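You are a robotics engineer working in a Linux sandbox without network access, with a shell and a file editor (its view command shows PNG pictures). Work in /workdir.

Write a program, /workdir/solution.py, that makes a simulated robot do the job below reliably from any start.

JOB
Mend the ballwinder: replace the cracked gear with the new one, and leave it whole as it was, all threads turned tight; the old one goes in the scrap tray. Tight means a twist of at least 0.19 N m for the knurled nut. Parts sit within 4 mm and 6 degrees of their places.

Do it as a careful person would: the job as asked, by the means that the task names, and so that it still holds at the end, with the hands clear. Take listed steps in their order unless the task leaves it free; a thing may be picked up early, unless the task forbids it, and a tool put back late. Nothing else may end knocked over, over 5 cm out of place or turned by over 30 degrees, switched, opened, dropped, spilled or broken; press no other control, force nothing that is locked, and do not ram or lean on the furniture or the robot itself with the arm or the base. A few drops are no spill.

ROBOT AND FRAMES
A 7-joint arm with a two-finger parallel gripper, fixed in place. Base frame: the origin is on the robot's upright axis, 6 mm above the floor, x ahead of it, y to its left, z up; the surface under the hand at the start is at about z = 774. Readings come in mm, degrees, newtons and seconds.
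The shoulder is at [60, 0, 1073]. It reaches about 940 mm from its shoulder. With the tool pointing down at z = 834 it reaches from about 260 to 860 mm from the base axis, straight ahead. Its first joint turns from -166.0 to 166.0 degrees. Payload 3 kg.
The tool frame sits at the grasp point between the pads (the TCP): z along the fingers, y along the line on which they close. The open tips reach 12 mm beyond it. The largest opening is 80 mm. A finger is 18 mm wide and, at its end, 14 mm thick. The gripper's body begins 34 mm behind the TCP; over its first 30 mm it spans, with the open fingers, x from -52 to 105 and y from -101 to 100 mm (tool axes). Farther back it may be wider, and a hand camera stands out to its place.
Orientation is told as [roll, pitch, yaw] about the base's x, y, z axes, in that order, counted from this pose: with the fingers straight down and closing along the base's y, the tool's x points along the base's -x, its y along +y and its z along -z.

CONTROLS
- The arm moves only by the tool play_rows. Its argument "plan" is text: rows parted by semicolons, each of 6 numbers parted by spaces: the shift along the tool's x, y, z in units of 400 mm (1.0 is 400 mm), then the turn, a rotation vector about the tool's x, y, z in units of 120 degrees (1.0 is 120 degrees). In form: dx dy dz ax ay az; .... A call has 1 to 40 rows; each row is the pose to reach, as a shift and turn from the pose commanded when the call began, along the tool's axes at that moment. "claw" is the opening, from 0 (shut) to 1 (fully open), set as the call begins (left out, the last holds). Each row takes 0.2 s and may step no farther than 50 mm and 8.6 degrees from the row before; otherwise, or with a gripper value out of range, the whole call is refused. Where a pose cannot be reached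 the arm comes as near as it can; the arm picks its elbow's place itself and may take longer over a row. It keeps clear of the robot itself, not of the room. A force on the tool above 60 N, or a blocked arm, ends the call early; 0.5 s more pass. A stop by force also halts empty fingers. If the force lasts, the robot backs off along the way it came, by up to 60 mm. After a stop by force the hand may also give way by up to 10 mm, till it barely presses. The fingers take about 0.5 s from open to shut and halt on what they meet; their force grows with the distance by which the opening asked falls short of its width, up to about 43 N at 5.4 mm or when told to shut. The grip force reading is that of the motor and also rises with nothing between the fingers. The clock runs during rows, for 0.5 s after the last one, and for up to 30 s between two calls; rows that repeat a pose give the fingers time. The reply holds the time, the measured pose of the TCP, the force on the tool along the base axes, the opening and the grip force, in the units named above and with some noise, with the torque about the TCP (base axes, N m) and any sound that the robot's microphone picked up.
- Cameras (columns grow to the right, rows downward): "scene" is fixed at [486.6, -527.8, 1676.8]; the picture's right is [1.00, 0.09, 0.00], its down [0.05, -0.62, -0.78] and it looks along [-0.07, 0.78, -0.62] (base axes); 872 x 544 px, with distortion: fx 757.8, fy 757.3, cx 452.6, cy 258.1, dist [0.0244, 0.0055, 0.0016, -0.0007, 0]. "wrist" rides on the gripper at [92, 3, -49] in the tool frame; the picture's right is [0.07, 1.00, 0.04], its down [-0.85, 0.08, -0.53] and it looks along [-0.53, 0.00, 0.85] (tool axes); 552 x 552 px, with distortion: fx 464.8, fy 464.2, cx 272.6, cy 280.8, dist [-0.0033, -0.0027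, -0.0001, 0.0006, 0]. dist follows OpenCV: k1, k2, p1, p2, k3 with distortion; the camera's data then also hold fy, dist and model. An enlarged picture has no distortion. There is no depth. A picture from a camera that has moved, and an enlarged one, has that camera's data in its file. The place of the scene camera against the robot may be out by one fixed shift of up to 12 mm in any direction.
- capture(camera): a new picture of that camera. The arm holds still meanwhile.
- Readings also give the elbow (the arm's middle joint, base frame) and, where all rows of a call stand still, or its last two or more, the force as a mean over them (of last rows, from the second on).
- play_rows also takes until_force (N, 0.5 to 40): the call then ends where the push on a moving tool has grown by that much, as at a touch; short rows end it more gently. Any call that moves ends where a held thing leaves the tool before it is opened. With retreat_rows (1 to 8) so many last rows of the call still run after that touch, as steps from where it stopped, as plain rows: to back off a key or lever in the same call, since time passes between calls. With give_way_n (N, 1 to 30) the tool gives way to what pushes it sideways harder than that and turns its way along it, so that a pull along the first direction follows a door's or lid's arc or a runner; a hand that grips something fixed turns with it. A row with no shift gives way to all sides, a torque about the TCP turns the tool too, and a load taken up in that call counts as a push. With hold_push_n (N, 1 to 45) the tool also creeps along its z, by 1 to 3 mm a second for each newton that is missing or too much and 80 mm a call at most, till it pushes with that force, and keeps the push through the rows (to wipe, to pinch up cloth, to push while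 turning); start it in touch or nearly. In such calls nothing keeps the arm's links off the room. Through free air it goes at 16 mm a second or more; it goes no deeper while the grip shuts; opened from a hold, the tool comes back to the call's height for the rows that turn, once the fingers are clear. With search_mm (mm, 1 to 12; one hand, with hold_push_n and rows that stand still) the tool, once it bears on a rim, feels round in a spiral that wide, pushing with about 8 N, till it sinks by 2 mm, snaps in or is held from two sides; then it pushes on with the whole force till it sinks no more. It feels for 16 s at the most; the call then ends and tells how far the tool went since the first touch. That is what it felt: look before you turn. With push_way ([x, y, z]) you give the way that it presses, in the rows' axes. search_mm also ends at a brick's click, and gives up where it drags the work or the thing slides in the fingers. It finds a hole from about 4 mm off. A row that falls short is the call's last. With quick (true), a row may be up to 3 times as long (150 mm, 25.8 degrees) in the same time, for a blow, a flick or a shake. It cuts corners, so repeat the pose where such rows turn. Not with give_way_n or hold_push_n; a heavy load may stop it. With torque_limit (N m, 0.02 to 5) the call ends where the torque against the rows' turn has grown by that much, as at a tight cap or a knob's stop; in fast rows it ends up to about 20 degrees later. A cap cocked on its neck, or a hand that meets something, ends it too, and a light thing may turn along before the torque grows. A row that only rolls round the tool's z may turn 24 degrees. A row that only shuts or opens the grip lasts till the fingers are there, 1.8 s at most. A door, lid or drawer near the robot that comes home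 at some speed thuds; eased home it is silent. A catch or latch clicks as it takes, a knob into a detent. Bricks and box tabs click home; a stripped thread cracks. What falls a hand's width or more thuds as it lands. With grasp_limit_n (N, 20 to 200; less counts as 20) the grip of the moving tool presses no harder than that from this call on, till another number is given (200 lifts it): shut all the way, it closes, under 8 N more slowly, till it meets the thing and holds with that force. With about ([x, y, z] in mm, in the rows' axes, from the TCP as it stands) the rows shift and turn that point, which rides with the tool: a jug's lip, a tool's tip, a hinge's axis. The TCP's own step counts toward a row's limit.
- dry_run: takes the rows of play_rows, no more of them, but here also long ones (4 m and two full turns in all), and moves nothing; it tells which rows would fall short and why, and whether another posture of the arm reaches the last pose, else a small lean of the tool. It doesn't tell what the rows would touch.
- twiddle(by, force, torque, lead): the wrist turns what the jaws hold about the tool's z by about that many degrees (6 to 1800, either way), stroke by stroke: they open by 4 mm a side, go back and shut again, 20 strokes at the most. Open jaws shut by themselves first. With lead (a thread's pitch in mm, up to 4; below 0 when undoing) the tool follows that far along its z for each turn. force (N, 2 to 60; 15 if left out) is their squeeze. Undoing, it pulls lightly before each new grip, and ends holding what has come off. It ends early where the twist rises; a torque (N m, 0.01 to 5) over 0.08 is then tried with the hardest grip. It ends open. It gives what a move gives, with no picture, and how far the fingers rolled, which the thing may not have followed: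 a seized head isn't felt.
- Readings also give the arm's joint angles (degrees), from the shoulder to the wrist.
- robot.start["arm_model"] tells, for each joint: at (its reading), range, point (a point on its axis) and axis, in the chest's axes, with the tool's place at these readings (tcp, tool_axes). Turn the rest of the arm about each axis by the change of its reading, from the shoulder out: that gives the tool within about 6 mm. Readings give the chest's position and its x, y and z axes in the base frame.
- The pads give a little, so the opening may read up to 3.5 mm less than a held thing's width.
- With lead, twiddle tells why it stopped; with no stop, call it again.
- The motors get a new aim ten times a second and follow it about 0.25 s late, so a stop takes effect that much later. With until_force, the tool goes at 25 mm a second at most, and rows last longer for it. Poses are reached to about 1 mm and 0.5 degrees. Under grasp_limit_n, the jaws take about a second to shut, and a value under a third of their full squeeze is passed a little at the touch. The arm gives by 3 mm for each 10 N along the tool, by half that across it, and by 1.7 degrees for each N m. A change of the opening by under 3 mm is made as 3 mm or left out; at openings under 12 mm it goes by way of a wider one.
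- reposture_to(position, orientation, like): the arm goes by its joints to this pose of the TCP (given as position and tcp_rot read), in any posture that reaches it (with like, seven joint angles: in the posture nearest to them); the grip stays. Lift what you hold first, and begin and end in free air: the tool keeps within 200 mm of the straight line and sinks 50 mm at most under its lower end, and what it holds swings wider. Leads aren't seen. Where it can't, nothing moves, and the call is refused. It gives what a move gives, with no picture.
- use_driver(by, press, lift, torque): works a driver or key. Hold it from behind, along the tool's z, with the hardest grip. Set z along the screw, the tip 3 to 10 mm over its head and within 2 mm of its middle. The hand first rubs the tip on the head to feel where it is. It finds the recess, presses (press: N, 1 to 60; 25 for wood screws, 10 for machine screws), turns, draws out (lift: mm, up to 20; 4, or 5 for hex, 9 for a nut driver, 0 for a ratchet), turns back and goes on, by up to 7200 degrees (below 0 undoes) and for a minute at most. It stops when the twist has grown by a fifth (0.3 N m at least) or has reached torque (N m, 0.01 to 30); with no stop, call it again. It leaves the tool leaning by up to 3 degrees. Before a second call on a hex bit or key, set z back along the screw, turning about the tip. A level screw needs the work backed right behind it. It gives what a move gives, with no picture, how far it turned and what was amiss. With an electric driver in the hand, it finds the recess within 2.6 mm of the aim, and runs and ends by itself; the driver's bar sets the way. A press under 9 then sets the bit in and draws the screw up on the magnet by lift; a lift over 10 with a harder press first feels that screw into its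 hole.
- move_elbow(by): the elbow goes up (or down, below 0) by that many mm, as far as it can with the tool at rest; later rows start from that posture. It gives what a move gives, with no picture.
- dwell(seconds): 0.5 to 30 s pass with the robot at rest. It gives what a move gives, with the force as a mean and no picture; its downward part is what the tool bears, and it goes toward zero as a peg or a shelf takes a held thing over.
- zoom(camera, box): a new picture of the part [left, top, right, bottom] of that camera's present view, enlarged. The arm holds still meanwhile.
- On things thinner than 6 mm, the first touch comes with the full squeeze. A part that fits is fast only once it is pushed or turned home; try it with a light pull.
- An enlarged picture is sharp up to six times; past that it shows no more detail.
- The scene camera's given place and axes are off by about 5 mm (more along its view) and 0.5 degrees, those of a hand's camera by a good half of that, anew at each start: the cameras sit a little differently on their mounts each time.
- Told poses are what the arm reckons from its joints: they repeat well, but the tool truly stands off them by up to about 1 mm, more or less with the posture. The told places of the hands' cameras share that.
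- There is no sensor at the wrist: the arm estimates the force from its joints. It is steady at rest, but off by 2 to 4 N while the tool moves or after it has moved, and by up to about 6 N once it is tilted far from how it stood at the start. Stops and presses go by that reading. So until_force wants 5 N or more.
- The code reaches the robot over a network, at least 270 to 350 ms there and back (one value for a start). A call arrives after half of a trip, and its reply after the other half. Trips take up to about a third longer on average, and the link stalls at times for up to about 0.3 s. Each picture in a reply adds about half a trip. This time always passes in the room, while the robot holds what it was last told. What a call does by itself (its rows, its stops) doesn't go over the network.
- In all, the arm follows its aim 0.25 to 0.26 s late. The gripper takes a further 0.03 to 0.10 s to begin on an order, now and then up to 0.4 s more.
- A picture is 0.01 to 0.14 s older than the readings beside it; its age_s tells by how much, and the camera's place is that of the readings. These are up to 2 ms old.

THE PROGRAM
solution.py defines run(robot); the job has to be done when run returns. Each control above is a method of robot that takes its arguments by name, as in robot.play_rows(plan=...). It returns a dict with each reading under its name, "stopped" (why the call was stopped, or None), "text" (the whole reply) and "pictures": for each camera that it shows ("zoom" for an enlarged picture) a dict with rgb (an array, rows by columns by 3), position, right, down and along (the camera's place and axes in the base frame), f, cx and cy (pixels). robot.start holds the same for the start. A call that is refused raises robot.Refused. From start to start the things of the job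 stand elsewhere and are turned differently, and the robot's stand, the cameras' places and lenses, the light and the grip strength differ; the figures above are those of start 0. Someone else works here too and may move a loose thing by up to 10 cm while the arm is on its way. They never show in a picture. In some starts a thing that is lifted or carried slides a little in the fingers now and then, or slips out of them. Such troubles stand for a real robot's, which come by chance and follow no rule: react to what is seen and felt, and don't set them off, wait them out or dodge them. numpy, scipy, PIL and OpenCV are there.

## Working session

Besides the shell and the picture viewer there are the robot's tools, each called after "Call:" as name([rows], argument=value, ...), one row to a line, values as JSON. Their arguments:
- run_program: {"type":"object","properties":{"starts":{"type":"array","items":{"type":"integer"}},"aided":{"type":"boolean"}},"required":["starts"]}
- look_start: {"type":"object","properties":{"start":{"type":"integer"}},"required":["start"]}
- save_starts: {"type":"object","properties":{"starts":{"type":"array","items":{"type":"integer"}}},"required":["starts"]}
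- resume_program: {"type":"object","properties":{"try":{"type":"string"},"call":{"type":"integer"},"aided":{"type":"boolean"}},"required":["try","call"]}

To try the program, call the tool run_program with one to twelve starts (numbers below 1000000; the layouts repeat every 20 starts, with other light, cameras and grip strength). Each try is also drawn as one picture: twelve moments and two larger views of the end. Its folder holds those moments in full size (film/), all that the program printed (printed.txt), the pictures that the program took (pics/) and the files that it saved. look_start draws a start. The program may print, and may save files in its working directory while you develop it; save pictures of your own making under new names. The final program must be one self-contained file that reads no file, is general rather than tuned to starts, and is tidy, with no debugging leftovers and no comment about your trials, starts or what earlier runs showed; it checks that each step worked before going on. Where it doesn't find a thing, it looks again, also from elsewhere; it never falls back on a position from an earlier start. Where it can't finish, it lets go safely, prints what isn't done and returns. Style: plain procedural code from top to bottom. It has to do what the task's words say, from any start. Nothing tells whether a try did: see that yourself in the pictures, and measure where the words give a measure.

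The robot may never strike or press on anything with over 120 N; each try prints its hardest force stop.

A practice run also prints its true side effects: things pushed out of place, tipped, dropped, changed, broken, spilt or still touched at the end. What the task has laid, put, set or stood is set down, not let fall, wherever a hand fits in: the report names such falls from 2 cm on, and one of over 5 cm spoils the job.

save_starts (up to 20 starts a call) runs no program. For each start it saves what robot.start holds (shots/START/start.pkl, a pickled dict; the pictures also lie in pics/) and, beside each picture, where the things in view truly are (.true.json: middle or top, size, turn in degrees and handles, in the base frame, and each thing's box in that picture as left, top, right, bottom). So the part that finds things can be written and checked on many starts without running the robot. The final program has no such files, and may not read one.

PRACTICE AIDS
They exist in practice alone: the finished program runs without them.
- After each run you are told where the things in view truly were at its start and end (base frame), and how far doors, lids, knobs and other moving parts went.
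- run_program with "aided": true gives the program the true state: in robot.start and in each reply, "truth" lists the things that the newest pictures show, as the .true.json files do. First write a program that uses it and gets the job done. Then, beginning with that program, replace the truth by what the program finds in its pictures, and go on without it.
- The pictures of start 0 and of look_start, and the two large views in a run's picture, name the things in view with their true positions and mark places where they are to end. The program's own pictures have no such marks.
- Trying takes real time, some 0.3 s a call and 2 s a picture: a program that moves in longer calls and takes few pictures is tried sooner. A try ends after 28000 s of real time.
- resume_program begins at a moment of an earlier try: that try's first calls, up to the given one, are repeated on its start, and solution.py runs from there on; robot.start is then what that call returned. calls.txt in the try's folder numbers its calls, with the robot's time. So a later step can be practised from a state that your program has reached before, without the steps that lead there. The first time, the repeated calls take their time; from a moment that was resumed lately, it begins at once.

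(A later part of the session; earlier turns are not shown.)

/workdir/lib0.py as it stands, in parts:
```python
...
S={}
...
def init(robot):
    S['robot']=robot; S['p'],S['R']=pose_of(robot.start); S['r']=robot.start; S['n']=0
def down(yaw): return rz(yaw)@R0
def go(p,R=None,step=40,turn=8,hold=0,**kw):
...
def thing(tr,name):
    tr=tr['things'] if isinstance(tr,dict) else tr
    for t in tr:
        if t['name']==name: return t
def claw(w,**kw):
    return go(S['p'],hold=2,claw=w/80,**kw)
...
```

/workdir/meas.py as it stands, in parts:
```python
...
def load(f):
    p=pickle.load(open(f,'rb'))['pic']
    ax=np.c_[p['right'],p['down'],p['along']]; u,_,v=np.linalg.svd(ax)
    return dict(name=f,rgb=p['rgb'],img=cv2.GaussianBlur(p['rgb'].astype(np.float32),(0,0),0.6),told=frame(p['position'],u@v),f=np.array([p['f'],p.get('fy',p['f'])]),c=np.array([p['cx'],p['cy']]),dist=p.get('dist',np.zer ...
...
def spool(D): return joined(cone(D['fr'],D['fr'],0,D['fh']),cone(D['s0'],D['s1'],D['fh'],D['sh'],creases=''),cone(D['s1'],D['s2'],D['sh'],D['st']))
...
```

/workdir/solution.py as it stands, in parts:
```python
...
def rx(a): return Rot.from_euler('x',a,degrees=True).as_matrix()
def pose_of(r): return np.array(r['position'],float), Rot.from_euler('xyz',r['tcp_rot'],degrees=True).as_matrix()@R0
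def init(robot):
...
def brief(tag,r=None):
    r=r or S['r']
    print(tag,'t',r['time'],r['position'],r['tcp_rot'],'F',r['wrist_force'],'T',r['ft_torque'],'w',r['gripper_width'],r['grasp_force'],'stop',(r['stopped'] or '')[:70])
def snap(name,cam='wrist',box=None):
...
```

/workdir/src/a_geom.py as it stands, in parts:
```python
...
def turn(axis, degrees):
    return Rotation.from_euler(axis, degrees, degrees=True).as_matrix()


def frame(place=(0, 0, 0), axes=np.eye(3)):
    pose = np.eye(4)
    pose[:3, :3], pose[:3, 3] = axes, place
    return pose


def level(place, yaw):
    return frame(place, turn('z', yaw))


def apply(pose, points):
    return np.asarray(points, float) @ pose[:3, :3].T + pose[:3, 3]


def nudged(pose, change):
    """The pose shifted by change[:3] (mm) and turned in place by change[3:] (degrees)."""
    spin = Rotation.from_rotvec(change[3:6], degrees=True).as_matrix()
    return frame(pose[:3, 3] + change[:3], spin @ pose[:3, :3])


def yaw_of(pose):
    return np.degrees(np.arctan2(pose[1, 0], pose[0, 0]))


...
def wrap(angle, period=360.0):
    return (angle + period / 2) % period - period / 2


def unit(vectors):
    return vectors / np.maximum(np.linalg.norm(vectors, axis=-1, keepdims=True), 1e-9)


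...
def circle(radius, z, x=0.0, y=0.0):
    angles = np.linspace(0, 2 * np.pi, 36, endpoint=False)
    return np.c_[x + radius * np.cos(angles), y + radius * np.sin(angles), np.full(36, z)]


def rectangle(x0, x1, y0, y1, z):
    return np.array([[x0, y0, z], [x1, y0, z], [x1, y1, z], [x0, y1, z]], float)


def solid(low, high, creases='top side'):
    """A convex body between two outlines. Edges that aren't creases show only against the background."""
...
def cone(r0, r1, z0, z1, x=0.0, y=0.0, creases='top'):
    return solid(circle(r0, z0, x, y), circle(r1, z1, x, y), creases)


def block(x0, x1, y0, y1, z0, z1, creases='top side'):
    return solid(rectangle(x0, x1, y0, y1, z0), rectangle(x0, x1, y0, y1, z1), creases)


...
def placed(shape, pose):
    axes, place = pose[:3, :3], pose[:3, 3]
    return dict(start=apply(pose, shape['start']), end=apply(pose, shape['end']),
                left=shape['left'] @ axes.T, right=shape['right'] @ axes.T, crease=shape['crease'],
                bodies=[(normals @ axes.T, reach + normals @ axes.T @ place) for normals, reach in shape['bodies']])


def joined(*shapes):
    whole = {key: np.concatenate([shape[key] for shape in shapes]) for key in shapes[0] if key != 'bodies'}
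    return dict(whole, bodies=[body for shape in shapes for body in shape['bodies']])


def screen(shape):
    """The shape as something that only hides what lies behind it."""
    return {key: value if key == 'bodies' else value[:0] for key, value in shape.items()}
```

```bash
cd /workdir; head -4 runs/011_start18/printed.txt; cat lib0.py > solution.py; cat >> solution.py <<'E'
def run(robot):
    init(robot)
    yaw=-79.3
    p=S['p'].copy(); a=50
    for k in range(24):
        a-=10 if k<3 else 4
        if k==16: p[2]-=5
        if a<-20: a=45; go(p+(5*Z if k>15 else 0),down(yaw+49),turn=20)
        r0=claw(0)
        r=go(p,down(yaw+a)); r1=claw(35)
        t=thing(r['truth'],'knurled nut'); b=thing(r['truth'],'ballwinder base'); c=thing(r['truth'],'crank')
        print(a,r['wrist_force'][2],r0['ft_torque'][2],r['ft_torque'][2],r1['ft_torque'][2],'d %.2f'%(r['ft_torque'][2]-r1['ft_torque'][2]),r['tcp_rot'][2],t['yaw'],c['yaw'],b['yaw'],[k for k in r if k not in r1 and k!='pictures'])
        if k>15: go(p+5*Z)
        if abs(b['yaw']-yaw)>20: break
E
```

```text
[-0.09, -0.02, 0.01, -0.03, 0.0, -0.02, 0.02, -0.11, -0.11, -0.08, -0.02, 0.0, -0.14, -0.27, -0.07, -0.07, 0.01, -0.03, -0.01, -0.11]
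[-0.21, -0.18, -0.21, -0.23, -0.17, -0.11, -0.01, -0.03, -0.04, -0.02, 0.02, -0.05, -0.04, -0.13, -0.18, -0.15, -0.11, -0.14, -0.12, -0.11]
[-0.11, -0.08, -0.06, -0.09, -0.12, -0.14, -0.16, -0.13, -0.12, -0.09, -0.08, -0.05]
[-0.04, -0.05, -0.05, -0.05, -0.05, -0.05, -0.04, -0.05]
```

Call:
resume_program(try="011_start18", call=601, aided=true)

```text
start 18: the program ran to its end; ended at 1160 s after 81 calls; force stops 0; side effects: the hand isn't clear of ww nut; picture: runs/012_start18/film.png
truly, at the start (base frame, mm): ballwinder base middle [572.0, -105.0, 838.0], turned -79.0 degrees; large gear middle [561.0, -45.0, 839.0], turned -79.0 degrees; new gear middle [510.0, -293.0, 807.0], turned 141.0 degrees; gear cover middle [570.0, -93.0, 843.0], turned -79.0 degrees; winding spool middle [580.0, -141.0, 879.0], turned -79.0 degrees; crank middle [556.0, -23.0, 875.0], turned 101.0 degrees; knurled nut middle [561.0, -45.0, 875.0], turned -79.0 degrees; scrap top [627.0, 117.0, 800.0], turned 171.0 degrees; purple project board middle [576.0, -124.0, 784.0], turned -89.0 degrees; scrap tray middle [627.0, 117.0, 806.0], turned 171.0 degrees
truly, at the end (base frame, mm): ballwinder base middle [567.0, -84.0, 838.0], turned -79.0 degrees; large gear middle [555.0, -24.0, 839.0], turned -80.0 degrees; gear cover middle [565.0, -72.0, 843.0], turned -79.0 degrees; winding spool middle [574.0, -120.0, 879.0], turned -79.0 degrees; crank middle [551.0, -2.0, 875.0], turned 99.0 degrees; knurled nut middle [555.0, -24.0, 875.0], turned 48.0 degrees; cracked gear middle [627.0, 117.0, 811.0], turned -49.0 degrees; scrap top [628.0, 117.0, 800.0], turned 171.0 degrees; purple project board middle [576.0, -124.0, 784.0], turned -89.0 degrees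; scrap tray middle [628.0, 117.0, 806.0], turned 171.0 degrees; ballwinder leaflet middle [868.0, 17.0, 904.0], turned -89.0 degrees; iron heat dial middle [721.0, 303.0, 851.0], turned to 0.0 degrees (shut 0.0, open 270.0); iron middle [706.0, 302.0, 847.0], turned 1.0 degrees; starch bottle middle [909.0, -263.0, 884.0], turned -140.0 degrees; starch bottle trigger middle [932.0, -243.0, 952.0], turned to -0.0 degrees (shut 0.0, open 20.0)
truly, parts that move: iron heat dial turns from 0 (shut) to 270 (open) degrees: 0 at the start, 0 to 0 on the way, 0 at the end; starch bottle trigger turns from 0 (shut) to 20 (open) degrees: -0 at the start, -0 to -0 on the way, -0 at the end
40 0.7 -0.06 -0.02 0.0 d -0.02 -39.2 136.0 99.0 -79.0 []
30 1.0 0.0 -0.03 -0.01 d -0.02 -49.5 126.0 99.0 -79.0 []
20 0.9 -0.01 -0.08 -0.1 d 0.02 -59.2 116.0 99.0 -79.0 []
16 0.8 -0.09 0.01 -0.01 d 0.02 -63.2 112.0 99.0 -79.0 []
12 0.2 0.0 0.09 0.05 d 0.04 -67.1 108.0 99.0 -79.0 []
8 -0.1 0.06 0.14 0.09 d 0.05 -71.4 104.0 99.0 -79.0 []
4 0.1 0.09 0.02 -0.03 d 0.05 -75.1 100.0 99.0 -79.0 []
0 0.0 -0.03 0.01 0.05 d -0.04 -79.1 96.0 99.0 -79.0 []
-4 -0.2 0.03 0.11 0.0 d 0.11 -83.1 92.0 99.0 -79.0 []
-8 -0.4 0.01 0.13 0.0 d 0.13 -87.0 88.0 99.0 -79.0 []
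-12 2.2 0.06 0.05 -0.06 d 0.11 -90.8 85.0 99.0 -79.0 []
-16 -1.0 -0.08 0.15 -0.13 d 0.28 -94.9 81.0 99.0 -79.0 []
-20 -1.0 -0.15 0.23 -0.09 d 0.32 -98.7 77.0 99.0 -79.0 []
45 0.4 -0.14 0.1 -0.1 d 0.20 -33.8 77.0 99.0 -79.0 []
41 0.7 0.01 0.24 -0.08 d 0.32 -37.6 75.0 99.0 -79.0 []
37 1.7 -0.05 0.27 -0.14 d 0.41 -41.5 71.0 99.0 -79.0 []
33 12.2 -0.11 0.27 -0.11 d 0.38 -45.5 68.0 99.0 -79.0 []
29 13.0 -0.18 0.45 -0.04 d 0.49 -49.3 65.0 99.0 -79.0 []
25 11.1 -0.05 0.41 -0.03 d 0.44 -53.3 61.0 99.0 -79.0 []
21 10.4 0.03 0.49 -0.19 d 0.68 -57.2 58.0 99.0 -79.0 []
17 10.4 -0.1 0.71 -0.02 d 0.73 -61.1 55.0 99.0 -79.0 []
13 10.9 0.04 0.54 -0.05 d 0.59 -64.9 52.0 99.0 -79.0 []
9 14.7 0.11 0.76 0.03 d 0.73 -68.6 49.0 99.0 -79.0 []
5 10.6 0.12 0.82 0.11 d 0.71 -73.0 48.0 99.0 -79.0 []
```

```bash
cd /workdir
cat > src/b_parts.py <<'E'

# ---------------------------------------------------------------- the ballwinder's parts
# Sizes are in mm for a winder of nominal size; the true scale is measured by the camera. Each part's
# frame is at the middle of its foot. The winder's is under the cover's middle, x from crank to spool.

CRANK_X, GEAR_X, SPOOL_X = -48.2, 9.7, 48.2
PIN_TOP = 81.0
TOOTH_PITCH = 18.0
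GEAR_RATIO = 28 / 20
THREAD_LEAD = 1.0
BOARD_HEIGHT = 25.0


def tooth_outline(width, z):
    half = np.array([[20.5, 1.85 * width, z], [23.5, 1.6 * width, z], [26.0, 0.6 * width, z]])
    return np.vstack([half * [1, -1, 1], half[::-1]])


def tray_shape(side):
    corners = [circle(8, 19, x * (side / 2 - 8), y * (side / 2 - 8))[np.arange(9 * k, 9 * k + 10, 3) % 36]
               for k, (x, y) in enumerate([(1, 1), (-1, 1), (-1, -1), (1, -1)])]
    lip = np.vstack(corners)
    return joined(rim(lip), rim(lip * [1 - 6 / side, 1 - 6 / side, 1]))


TOOTH = joined(solid(tooth_outline(0.36, 0), tooth_outline(1, 1.9), ''),
               solid(tooth_outline(1, 1.9), tooth_outline(1, 5.7), ''),
               solid(tooth_outline(1, 5.7), tooth_outline(0.36, 7.6), ''))
GEAR_BLANK = joined(screen(cone(21, 21, 0, 7.6)), rim(circle(21, 7.6)), cone(8.6, 8.6, 7.6, 20.1, creases=''),
                    cone(8.6, 7.7, 20.1, 21), rim(circle(4, 21)))
GEAR = joined(GEAR_BLANK, *[placed(TOOTH, level((0, 0, 0), angle)) for angle in np.arange(9, 360, TOOTH_PITCH)])
COVER = joined(block(-90, 90, -42.1, 42.1, 0.5, 3), block(-5.4, 5.4, -20.2, 20.2, 3, 14.8),
               rim(circle(11.5, 3, CRANK_X)), rim(circle(11.5, 3, SPOOL_X)))
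SPOOL = joined(cone(26.9, 26.9, 0, 3.7), cone(18.2, 15.4, 3.7, 74.5, creases=''), cone(15.4, 13.5, 74.5, 78.5))
CRANK = joined(block(-12.5, 12.5, -12.5, 12.5, 0, 9.5), rim(rectangle(-7.4, 7.4, -7.4, 7.4, 9.5)),
               block(-57.4, -12.5, -6.5, 6.5, 1.1, 8.8), cone(7.5, 7.5, 8.8, 32.7, -49.9, creases=''),
               cone(7.5, 5.7, 32.7, 35.5, -49.9))
NUT = joined(cone(8.1, 8.1, 0, 6.9), cone(13.6, 13.6, 6.9, 15.8, creases=''), cone(13.2, 12.5, 15.8, 17.3),
             rim(circle(3.1, 17.3)))
CASE = joined(block(-95.4, 118.8, -45.8, 45.8, 0, 13, ''),
              block(-90, 90, -42.1, -39.4, 13, 38.2), block(-90, 90, 39.4, 42.1, 13, 38.2),
              block(-90, -87.3, -42.1, 42.1, 13, 38.2), block(87.3, 90, -42.1, 42.1, 13, 38.2),
              rim(circle(30.6, 23, CRANK_X)), screen(cone(30.6, 30.6, 15, 23, CRANK_X)),
              cone(10.6, 10.6, 23, 59, CRANK_X, creases=''), screen(cone(9.8, 8, 59, 69, CRANK_X)),
              cone(2.8, 2.8, 69, 80.5, CRANK_X, creases=''),
              cone(10.6, 10.6, 23, 41.2, SPOOL_X), cone(7.7, 7.7, 41.2, 63.3, SPOOL_X, creases=''),
              cone(7.7, 6, 63.3, 66.1, SPOOL_X), rim(circle(4, 66.1, SPOOL_X)))
YARN_GUIDE = cone(10, 10, 13, 83, 108, 30)

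# seat: place on the winder; clear: height of the foot from which it is off its pin; grip: height of the
# grasp point; width: between the pads; period: turn that leaves it alike; grasps: turn between grasps.
GEAR_FACTS = dict(shape=GEAR, seat=(GEAR_X, 0, 15.1), clear=40, grip=21.5, width=16, period=TOOTH_PITCH,
                  grasps=None, radius=26)
PARTS = {
    'spool': dict(shape=SPOOL, seat=(SPOOL_X, 0, 42.3), clear=67, grip=62, width=31.5, period=None,
                  grasps=None, radius=27),
    'nut': dict(shape=NUT, seat=(CRANK_X, 0, 69.3), clear=PIN_TOP, grip=18, width=25, period=None,
                grasps=None, radius=14),
    'crank': dict(shape=CRANK, seat=(CRANK_X, 0, 59.7), clear=PIN_TOP, grip=13.5, width=24, period=360,
                  grasps=360, radius=58),
    'cover': dict(shape=COVER, seat=(0, 0, 38.4), clear=PIN_TOP, grip=16.8, width=10.5, period=180,
                  grasps=180, radius=99),
    'old gear': GEAR_FACTS,
    'new gear': GEAR_FACTS,
}


def winder_shape(job):
    return joined(CASE, *[placed(GEAR_BLANK if 'gear' in name else PARTS[name]['shape'], frame(PARTS[name]['seat']))
                          for name in job['fitted']])


def sized(job, pose):
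    return pose @ np.diag([job['scale']] * 3 + [1.0])


def seat_of(job, name):
    return job['where']['winder'] @ frame(np.array(PARTS[name]['seat']) * job['scale'])

E
cat > src/c_vision.py <<'E'

# ---------------------------------------------------------------- matching shapes to pictures

def tool_pose(reading):
    return frame(reading['position'], turn('xyz', reading['tcp_rot']) @ FINGERS_DOWN)


def make_view(reading, camera):
    picture = reading['pictures'][camera]
    left, _, right = np.linalg.svd(np.c_[picture['right'], picture['down'], picture['along']])
    gap = reading['gripper_width'] / 2
    finger = solid(rectangle(-12, 12, gap - 0.5, gap + 30, -34), rectangle(-10, 10, gap - 0.5, gap + 16, 13))
    fingers = placed(joined(finger, placed(finger, level((0, 0, 0), 180))), tool_pose(reading))
    return dict(camera=camera, image=cv2.GaussianBlur(np.asarray(picture['rgb'], np.float32), (0, 0), 0.8),
                told=frame(picture['position'], left @ right), hiding=fingers['bodies'],
                focal=np.array([picture['f'], picture.get('fy', picture['f'])]),
                centre=np.array([picture['cx'], picture['cy']]), dist=picture.get('dist', np.zeros(5)))


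def eye_of(job, view):
    return view['told'] @ job['mount'] if view['camera'] == 'wrist' else view['told']


def project(job, view, points):
    eye = eye_of(job, view)
    local = (points - eye[:3, 3]) @ eye[:3, :3]
    depth = np.maximum(local[..., 2], 1.0)
    x, y = local[..., 0] / depth, local[..., 1] / depth
    k1, k2, p1, p2, _ = view['dist']
    r2 = np.minimum(x * x + y * y, 1.0)
    gain = 1 + k1 * r2 + k2 * r2 * r2 + np.clip(2 * (p1 * y + p2 * x), -0.1, 0.1)
    return np.stack([x * gain + p2 * r2, y * gain + p1 * r2], -1) * view['focal'] + view['centre']


def in_picture(view, pixels, margin=3):
    return np.all((pixels > margin) & (pixels < np.array(view['image'].shape[1::-1]) - 1 - margin), -1)


def hidden(bodies, points, eye):
    behind = np.zeros(len(points), bool)
    for normals, reach in bodies:
        slope = (eye - points) @ normals.T
        cut = (reach - 0.1 - points @ normals.T) / np.where(abs(slope) < 1e-9, 1e-9, slope)
        behind |= np.where(slope < 0, cut, 0).max(1, initial=0) < np.where(slope >= 0, cut, 1).min(1, initial=1)
    return behind


def in_sight(job, view, points):
    return in_picture(view, project(job, view, points)) & ~hidden(view['hiding'], points, eye_of(job, view)[:3, 3])


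def colours_at(view, pixels):
    grid = pixels.astype(np.float32).reshape(len(pixels), -1, 2)
    colours = cv2.remap(view['image'], grid, None, cv2.INTER_CUBIC, borderMode=cv2.BORDER_REPLICATE)
    return colours.reshape(*pixels.shape[:-1], 3)


def outline(job, view, shape, pose, count=600):
    """Points spread over the shape's visible edges, and the edges' normals in the picture."""
    to_base = sized(job, pose)
    eye = apply(np.linalg.inv(to_base), eye_of(job, view)[:3, 3])
    left, right = (np.sum((eye - shape['start']) * shape[side], 1) > 0 for side in ('left', 'right'))
    shown = (left != right) | (left & shape['crease'])
    start, end = shape['start'][shown], shape['end'][shown]
    run_of = project(job, view, apply(to_base, end)) - project(job, view, apply(to_base, start))
    lengths = np.clip(np.linalg.norm(run_of, axis=1), 1e-6, 900)
    total = np.cumsum(lengths)
    marks = np.arange(0, total[-1], max(2.5, total[-1] / count))
    edge = np.searchsorted(total, marks)
    points = end[edge] + (start - end)[edge] * ((total[edge] - marks) / lengths[edge])[:, None]
    seen = in_sight(job, view, apply(to_base, points)) & ~hidden(shape['bodies'], points, eye)
    return points[seen], (unit(run_of)[edge, ::-1] * [-1, 1])[seen]


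def edge_maps(view):
    """For eight directions, how much of an edge lies within two pixels of each pixel (0 to 1)."""
    if 'edges' not in view:
        dx, dy = (cv2.Sobel(view['image'], -1, *order, scale=1 / 8) for order in ((1, 0), (0, 1)))
        slopes = [np.linalg.norm(np.cos(a) * dx + np.sin(a) * dy, axis=2) for a in np.arange(8) * np.pi / 8]
        clean = [np.maximum(slopes[k] - 1.5 * slopes[k - 4], 0).astype(np.float32) for k in range(8)]
        maps = [cv2.blur(cv2.dilate(edge ** 2 / (edge ** 2 + 12), np.ones((3, 3))), (3, 3)) for edge in clean]
        view['edges'] = np.pad(maps, ((0, 0), (1, 1), (1, 1)), constant_values=0.2)
    return view['edges']


def search(job, view, shape, poses, shifts, keep=4):
    """The few poses, out of every pose with every shift, whose outline lies best on the picture's edges."""
    maps = edge_maps(view)
    found = []
    for pose in poses:
        points, normals = outline(job, view, shape, pose, 260)
        if len(points) < 12:
            continue
        points = apply(sized(job, pose), points)
        direction = np.round(np.arctan2(normals[:, 1], normals[:, 0]) * 8 / np.pi).astype(int) % 8
        left = shifts
        for every, survivors in ((max(1, len(points) // 20), 10 + len(shifts) // 20), (1, 1)):
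            pixels = (project(job, view, points[::every] + left[:, None]) + 1.5).astype(int)
            columns, rows = (np.clip(pixels[..., k], 0, maps.shape[2 - k] - 1) for k in (0, 1))
            scores = maps[direction[::every], rows, columns].mean(1)
            left = left[np.argsort(-scores)[:survivors]]
        found.append((scores.max() - 0.5 / np.sqrt(len(points)), frame(left[0]) @ pose))
    best = []
    for _, pose in sorted(found, key=lambda item: -item[0]):
        if len(best) < keep and all(np.abs((pose - other)[:3] * [25, 25, 25, 1]).max() > 3 for other in best):
            best.append(pose)
    return best


def nearest_edges(view, pixels, normals, reach):
    """How far along each normal the likeliest edge lies, and how much it is to be trusted (0 to 1)."""
    steps = np.arange(-reach - 1.5, reach + 1.6, 0.5)
    lines = pixels[:, None] + normals[:, None] * steps[:, None]
    aside = (normals[:, ::-1] * [1, -1])[:, None]
    before, middle, after = (colours_at(view, lines + k * aside) for k in (-1, 0, 1))
    profile = (before + middle + after) / 3
    slope = np.linalg.norm(profile[:, 2:] - profile[:, :-2], axis=2)
    askew = np.linalg.norm(after - before, axis=2)[:, 2:-2] / 2
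    low, peak, high = slope[:, :-2], slope[:, 1:-1], slope[:, 2:]
    strength = np.where((peak > low) & (peak >= high) & (peak > 1.7 * askew) & (peak > 1.5), peak, 0)
    offsets = steps[2:-2] + np.clip(0.25 * (low - high) / np.minimum(low - 2 * peak + high, -1e-6), -0.5, 0.5)
    choice = np.arange(len(pixels)), np.argmax(strength ** 0.6 * np.exp(-2 * (offsets / reach) ** 2), 1)
    return offsets[choice], strength[choice] ** 2 / (strength[choice] ** 2 + 9)


def fit(job, views, shape, pose, spread, axes=np.eye(3)):
    """Slides the outline onto the pictures' edges; spread tells how far each shift and turn (along axes)
    may go. Gives the pose and the share of the outline that lies on an edge."""
    basis = np.kron(np.eye(2), axes) * np.asarray(spread, float)
    change = np.zeros(6)
    for reach in (6, 4, 3, 2, 2):
        rows, offsets, trust = [], [], []
        trials = [nudged(pose, basis @ (change + step)) for step in np.vstack([np.zeros(6), 0.01 * np.eye(6)])]
        for view in views:
            points, normals = outline(job, view, shape, trials[0])
            if len(points) >= 12:
                pixels = np.array([project(job, view, apply(sized(job, trial), points)) for trial in trials])
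                rows.append(np.sum((pixels[1:] - pixels[0]) * normals, 2).T / 0.01)
                offset, weight = nearest_edges(view, pixels[0], normals, reach)
                offsets.append(offset)
                trust.append(weight)
        if not rows:
            return pose, 0.0
        rows, offsets, trust = np.vstack(rows), np.concatenate(offsets), np.concatenate(trust)
        step = np.zeros(6)
        for _ in range(5):
            weight = trust / (1 + ((offsets - rows @ step) / (0.4 * reach)) ** 2) ** 2
            step = np.linalg.solve(rows.T * weight @ rows + np.eye(6), rows.T @ (weight * offsets) - change)
        change += step
    return nudged(pose, basis @ change), float(np.mean(trust * (abs(offsets - rows @ step) < 1)))


def square_grid(half, step, first=(1, 0, 0), second=(0, 1, 0)):
    line = np.arange(-np.ceil(half / step), np.ceil(half / step) + 1) * step
    return (line[:, None, None] * np.array(first) + line[:, None] * np.array(second)).reshape(-1, 3)


def match(job, view, shape, guess, reach, swing, spread=(3, 3, 0.3, 0, 0, 3)):
    """Fits of the shape within reach (mm) and swing (degrees about the upright) of the guess, best first."""
    step = 3.5 * np.linalg.norm(guess[:3, 3] - view['told'][:3, 3]) / view['focal'][0]
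    radius = np.linalg.norm((shape['start'] @ guess[:3, :3].T)[:, :2], axis=1).max()
    turns = np.linspace(-swing, swing, 1 + 2 * int(np.ceil(np.radians(swing) * radius / (1.8 * step))))
    tiles = square_grid(max(reach - 50, 0), 100)
    poses = [nudged(guess, np.r_[tile, 0, 0, angle]) for tile in tiles for angle in turns
             if in_picture(view, project(job, view, guess[:3, 3] + tile), -60)]
    rough = search(job, view, shape, poses, square_grid(min(reach, 50), step), 2 if reach < 20 else 6)
    return sorted((fit(job, [view], shape, pose, spread) for pose in rough), key=lambda item: -item[1])


def tooth_turn(job, view, pose, radius, height, teeth):
    """How far a gear is turned from having a gap along the pose's x axis, by the bright tops of its teeth."""
    angles = np.linspace(0, 2 * np.pi, 24 * teeth, endpoint=False)
    wave = 0
    for ring in (radius - 1, radius, radius + 1):
        points = apply(sized(job, pose), np.c_[ring * np.cos(angles), ring * np.sin(angles), 0 * angles + height])
        light = colours_at(view, project(job, view, points))[:, 0].clip(1).reshape(teeth, 24) ** 2
        seen = in_sight(job, view, points).reshape(teeth, 24).all(1, keepdims=True)
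        wave += np.sum((seen * light / light.mean(1, keepdims=True)).ravel() * np.exp(1j * teeth * angles))
    return np.degrees(np.angle(-wave)) / teeth

E
cat > build.py <<'E'
import glob,sys
fs=sorted(glob.glob('/workdir/src/[0a-y]_*.py'))
if 'dev' in sys.argv: fs.append('/workdir/src/z_dev.py')
out='/workdir/'+('sol_off.py' if 'off' in sys.argv else 'solution.py')
open(out,'w').write(''.join(open(f).read() for f in fs).rstrip()+'\n')
E
python3 build.py off; cat > t1.py <<'E'
from sol_off import *
import pickle,time,glob
def L(f):
    d=pickle.load(open(f,'rb')); return make_view(dict(pictures={'wrist':d['pic']},position=d['pos'],tcp_rot=d['rot'],gripper_width=80),'wrist')
job=dict(scale=1.018,mount=nudged(np.eye(4),np.array([4.51,-2.21,-.82,-.12,.24,0])),fitted=['old gear'])
op=winder_shape(job); job['fitted']=['cover','spool','crank','nut']; wh=winder_shape(job)
r7='runs/007_start18/'
for n,sh,g,sw,fs in [('whole',wh,level((570.8,-93.3,796.9),-79),180,['runs/002_start18/w0.pkl','runs/002_start18/w2.pkl']),('open',op,level((565.9,-73.6,797),-79.3),180,[r7+'base0.pkl']),('cover',COVER,level((390.8,-110,771.7),-79),90,[r7+'cover0.pkl',r7+'cover2.pkl']),('spool',SPOOL,level((389.6,-289.3,771.5),0),0,[r7+'spool0.pkl',r7+'spool1.pkl']),('gear',GEAR_BLANK,level((510,-292.6,796.5),140.6),0,[r7+'gear0.pkl',r7+'gear1.pkl',r7+'base2.pkl']),('crank',CRANK,level((395.1,70.6,771.6),-82),180,[r7+'crank0.pkl',r7+'crank3.pkl']),('nut',NUT,level((399.6,151.9,771.7),0),0,[r7+'crank0.pkl',r7+'crank3.pkl'])]+[('tray%d'%k,tray_shape(k),level((627,117,797),171),45,[r7+'tray0.pkl',r7+'tray2.pkl']) for k in (85,87,89,91)]:
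    for f in fs:
        v=L(f); t=time.time(); m=match(job,v,sh,nudged(g,np.array([33,-41,0,0,0,20 if sw else 0])),130,sw)
        print(n,f[-10:],'%.1fs'%(time.time()-t),(m[0][0]-g)[:3,3].round(1),round(wrap(yaw_of(m[0][0])-yaw_of(g)),1),[(round(q,2),int(np.linalg.norm((p-g)[:3,3]))) for p,q in m],tooth_turn(job,v,m[0][0],23.3,7.6,20).round(1) if n=='gear' else '')
W=level((565.9,-73.6,797),-79.3)
for k in range(8):
    v=L(r7+f'base{k}.pkl'); print([round(tooth_turn(job,v,W@frame((x*1.018,0,15.3)),r,7.6,n),1) for x,r,n in ((CRANK_X,33,28),(GEAR_X,23.3,20),(SPOOL_X,13.7,12))])
E
python3 t1.py | sed 's/np.float64//g'
```

```text
Traceback (most recent call last):
  File "/workdir/t1.py", line 10, in <module>
    v=L(f); t=time.time(); m=match(job,v,sh,nudged(g,np.array([33,-41,0,0,0,20 if sw else 0])),130,sw)
  File "/workdir/t1.py", line 4, in L
    d=pickle.load(open(f,'rb')); return make_view(dict(pictures={'wrist':d['pic']},position=d['pos'],tcp_rot=d['rot'],gripper_width=80),'wrist')
                                        ~~~~~~~~~^^^^^^^^^^^^^^^^^^^^^^^^^^^^^^^^^^^^^^^^^^^^^^^^^^^^^^^^^^^^^^^^^^^^^^^^^^^^^^^^^^^^^^^^^^^^^^^
  File "/workdir/sol_off.py", line 197, in make_view
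    fingers = placed(joined(finger, placed(finger, level((0, 0, 0), 180))), tool_pose(reading))
                                                                            ~~~~~~~~~^^^^^^^^^
  File "/workdir/sol_off.py", line 189, in tool_pose
    return frame(reading['position'], turn('xyz', reading['tcp_rot']) @ FINGERS_DOWN)
                                      ~~~~^^^^^^^^^^^^^^^^^^^^^^^^^^^
  File "/workdir/sol_off.py", line 12, in turn
    return Rotation.from_euler(axis, degrees, degrees=True).as_matrix()
           ~~~~~~~~~~~~~~~~~~~^^^^^^^^^^^^^^^^^^^^^^^^^^^^^
  File "scipy/spatial/transform/_rotation.pyx", line 1428, in scipy.spatial.transform._rotation.Rotation.from_euler
  File "scipy/spatial/transform/_rotation.pyx", line 541, in scipy.spatial.transform._rotation._format_angles
ValueError: Expected `angles` to be at most 2-dimensional with width equal to number of axes specified, got () for shape
```

```bash
cd /workdir && ls && cat build.py && cat src/a_geom.py && cat src/b_parts.py
```

```text
all.txt
build.py
lib0.py
meas.py
mont.py
pics
pk.py
runs
shots
sol_off.py
solution.py
src
start0
t1.py
top.py
v
import glob,sys
fs=sorted(glob.glob('/workdir/src/[0a-y]_*.py'))
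if 'dev' in sys.argv: fs.append('/workdir/src/z_dev.py')
out='/workdir/'+('sol_off.py' if 'off' in sys.argv else 'solution.py')
open(out,'w').write(''.join(open(f).read() for f in fs).rstrip()+'\n')
import cv2
import numpy as np
from scipy.spatial.transform import Rotation

UP = np.array([0.0, 0.0, 1.0])
FINGERS_DOWN = np.diag([-1.0, 1.0, -1.0])


# ---------------------------------------------------------------- frames

def turn(axis, degrees):
    return Rotation.from_euler(axis, degrees, degrees=True).as_matrix()


def frame(place=(0, 0, 0), axes=np.eye(3)):
    pose = np.eye(4)
    pose[:3, :3], pose[:3, 3] = axes, place
    return pose


def level(place, yaw):
    return frame(place, turn('z', yaw))


def apply(pose, points):
    return np.asarray(points, float) @ pose[:3, :3].T + pose[:3, 3]


def nudged(pose, change):
    """The pose shifted by change[:3] (mm) and turned in place by change[3:] (degrees)."""
    spin = Rotation.from_rotvec(change[3:6], degrees=True).as_matrix()
    return frame(pose[:3, 3] + change[:3], spin @ pose[:3, :3])


def yaw_of(pose):
    return np.degrees(np.arctan2(pose[1, 0], pose[0, 0]))


def tilt_of(pose):
    return np.degrees(np.arccos(np.clip(pose[2, 2], -1, 1)))


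def wrap(angle, period=360.0):
    return (angle + period / 2) % period - period / 2


def unit(vectors):
    return vectors / np.maximum(np.linalg.norm(vectors, axis=-1, keepdims=True), 1e-9)


# ---------------------------------------------------------------- shapes

def circle(radius, z, x=0.0, y=0.0):
    angles = np.linspace(0, 2 * np.pi, 36, endpoint=False)
    return np.c_[x + radius * np.cos(angles), y + radius * np.sin(angles), np.full(36, z)]


def rectangle(x0, x1, y0, y1, z):
    return np.array([[x0, y0, z], [x1, y0, z], [x1, y1, z], [x0, y1, z]], float)


def solid(low, high, creases='top side'):
    """A convex body between two outlines. Edges that aren't creases show only against the background."""
    count = len(low)
    low_next, high_next = np.roll(low, -1, 0), np.roll(high, -1, 0)
    side = unit(np.cross(low_next - low, high - low))
    up = np.tile(UP, (count, 1))
    normals = np.vstack([side, UP, -UP])
    return dict(start=np.vstack([low, high, low]), end=np.vstack([low_next, high_next, high]),
                left=np.vstack([side, side, side]), right=np.vstack([-up, up, np.roll(side, 1, 0)]),
                crease=np.repeat([word in creases for word in ('foot', 'top', 'side')], count),
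                bodies=[(normals, np.sum(normals * np.vstack([low, high[0], low[0]]), 1))])


def cone(r0, r1, z0, z1, x=0.0, y=0.0, creases='top'):
    return solid(circle(r0, z0, x, y), circle(r1, z1, x, y), creases)


def block(x0, x1, y0, y1, z0, z1, creases='top side'):
    return solid(rectangle(x0, x1, y0, y1, z0), rectangle(x0, x1, y0, y1, z1), creases)


def rim(outline):
    """The edge of a hole in a top face."""
    up = np.tile(UP, (len(outline), 1))
    return dict(start=outline, end=np.roll(outline, -1, 0), left=up, right=up,
                crease=np.ones(len(outline), bool), bodies=[])


def placed(shape, pose):
    axes, place = pose[:3, :3], pose[:3, 3]
    return dict(start=apply(pose, shape['start']), end=apply(pose, shape['end']),
                left=shape['left'] @ axes.T, right=shape['right'] @ axes.T, crease=shape['crease'],
                bodies=[(normals @ axes.T, reach + normals @ axes.T @ place) for normals, reach in shape['bodies']])


def joined(*shapes):
    whole = {key: np.concatenate([shape[key] for shape in shapes]) for key in shapes[0] if key != 'bodies'}
    return dict(whole, bodies=[body for shape in shapes for body in shape['bodies']])


def screen(shape):
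    """The shape as something that only hides what lies behind it."""
    return {key: value if key == 'bodies' else value[:0] for key, value in shape.items()}


# ---------------------------------------------------------------- the ballwinder's parts
# Sizes are in mm for a winder of nominal size; the true scale is measured by the camera. Each part's
# frame is at the middle of its foot. The winder's is under the cover's middle, x from crank to spool.

CRANK_X, GEAR_X, SPOOL_X = -48.2, 9.7, 48.2
PIN_TOP = 81.0
TOOTH_PITCH = 18.0
GEAR_RATIO = 28 / 20
THREAD_LEAD = 1.0
BOARD_HEIGHT = 25.0


def tooth_outline(width, z):
    half = np.array([[20.5, 1.85 * width, z], [23.5, 1.6 * width, z], [26.0, 0.6 * width, z]])
    return np.vstack([half * [1, -1, 1], half[::-1]])


def tray_shape(side):
    corners = [circle(8, 19, x * (side / 2 - 8), y * (side / 2 - 8))[np.arange(9 * k, 9 * k + 10, 3) % 36]
               for k, (x, y) in enumerate([(1, 1), (-1, 1), (-1, -1), (1, -1)])]
    lip = np.vstack(corners)
    return joined(rim(lip), rim(lip * [1 - 6 / side, 1 - 6 / side, 1]))


TOOTH = joined(solid(tooth_outline(0.36, 0), tooth_outline(1, 1.9), ''),
               solid(tooth_outline(1, 1.9), tooth_outline(1, 5.7), ''),
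               solid(tooth_outline(1, 5.7), tooth_outline(0.36, 7.6), ''))
GEAR_BLANK = joined(screen(cone(21, 21, 0, 7.6)), rim(circle(21, 7.6)), cone(8.6, 8.6, 7.6, 20.1, creases=''),
                    cone(8.6, 7.7, 20.1, 21), rim(circle(4, 21)))
GEAR = joined(GEAR_BLANK, *[placed(TOOTH, level((0, 0, 0), angle)) for angle in np.arange(9, 360, TOOTH_PITCH)])
COVER = joined(block(-90, 90, -42.1, 42.1, 0.5, 3), block(-5.4, 5.4, -20.2, 20.2, 3, 14.8),
               rim(circle(11.5, 3, CRANK_X)), rim(circle(11.5, 3, SPOOL_X)))
SPOOL = joined(cone(26.9, 26.9, 0, 3.7), cone(18.2, 15.4, 3.7, 74.5, creases=''), cone(15.4, 13.5, 74.5, 78.5))
CRANK = joined(block(-12.5, 12.5, -12.5, 12.5, 0, 9.5), rim(rectangle(-7.4, 7.4, -7.4, 7.4, 9.5)),
               block(-57.4, -12.5, -6.5, 6.5, 1.1, 8.8), cone(7.5, 7.5, 8.8, 32.7, -49.9, creases=''),
               cone(7.5, 5.7, 32.7, 35.5, -49.9))
NUT = joined(cone(8.1, 8.1, 0, 6.9), cone(13.6, 13.6, 6.9, 15.8, creases=''), cone(13.2, 12.5, 15.8, 17.3),
             rim(circle(3.1, 17.3)))
CASE = joined(block(-95.4, 118.8, -45.8, 45.8, 0, 13, ''),
              block(-90, 90, -42.1, -39.4, 13, 38.2), block(-90, 90, 39.4, 42.1, 13, 38.2),
              block(-90, -87.3, -42.1, 42.1, 13, 38.2), block(87.3, 90, -42.1, 42.1, 13, 38.2),
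              rim(circle(30.6, 23, CRANK_X)), screen(cone(30.6, 30.6, 15, 23, CRANK_X)),
              cone(10.6, 10.6, 23, 59, CRANK_X, creases=''), screen(cone(9.8, 8, 59, 69, CRANK_X)),
              cone(2.8, 2.8, 69, 80.5, CRANK_X, creases=''),
              cone(10.6, 10.6, 23, 41.2, SPOOL_X), cone(7.7, 7.7, 41.2, 63.3, SPOOL_X, creases=''),
              cone(7.7, 6, 63.3, 66.1, SPOOL_X), rim(circle(4, 66.1, SPOOL_X)))
YARN_GUIDE = cone(10, 10, 13, 83, 108, 30)

# seat: place on the winder; clear: height of the foot from which it is off its pin; grip: height of the
# grasp point; width: between the pads; period: turn that leaves it alike; grasps: turn between grasps.
GEAR_FACTS = dict(shape=GEAR, seat=(GEAR_X, 0, 15.1), clear=40, grip=21.5, width=16, period=TOOTH_PITCH,
                  grasps=None, radius=26)
PARTS = {
    'spool': dict(shape=SPOOL, seat=(SPOOL_X, 0, 42.3), clear=67, grip=62, width=31.5, period=None,
                  grasps=None, radius=27),
    'nut': dict(shape=NUT, seat=(CRANK_X, 0, 69.3), clear=PIN_TOP, grip=18, width=25, period=None,
                grasps=None, radius=14),
    'crank': dict(shape=CRANK, seat=(CRANK_X, 0, 59.7), clear=PIN_TOP, grip=13.5, width=24, period=360,
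                  grasps=360, radius=58),
    'cover': dict(shape=COVER, seat=(0, 0, 38.4), clear=PIN_TOP, grip=16.8, width=10.5, period=180,
                  grasps=180, radius=99),
    'old gear': GEAR_FACTS,
    'new gear': GEAR_FACTS,
}


def winder_shape(job):
    return joined(CASE, *[placed(GEAR_BLANK if 'gear' in name else PARTS[name]['shape'], frame(PARTS[name]['seat']))
                          for name in job['fitted']])


def sized(job, pose):
    return pose @ np.diag([job['scale']] * 3 + [1.0])


def seat_of(job, name):
    return job['where']['winder'] @ frame(np.array(PARTS[name]['seat']) * job['scale'])
```

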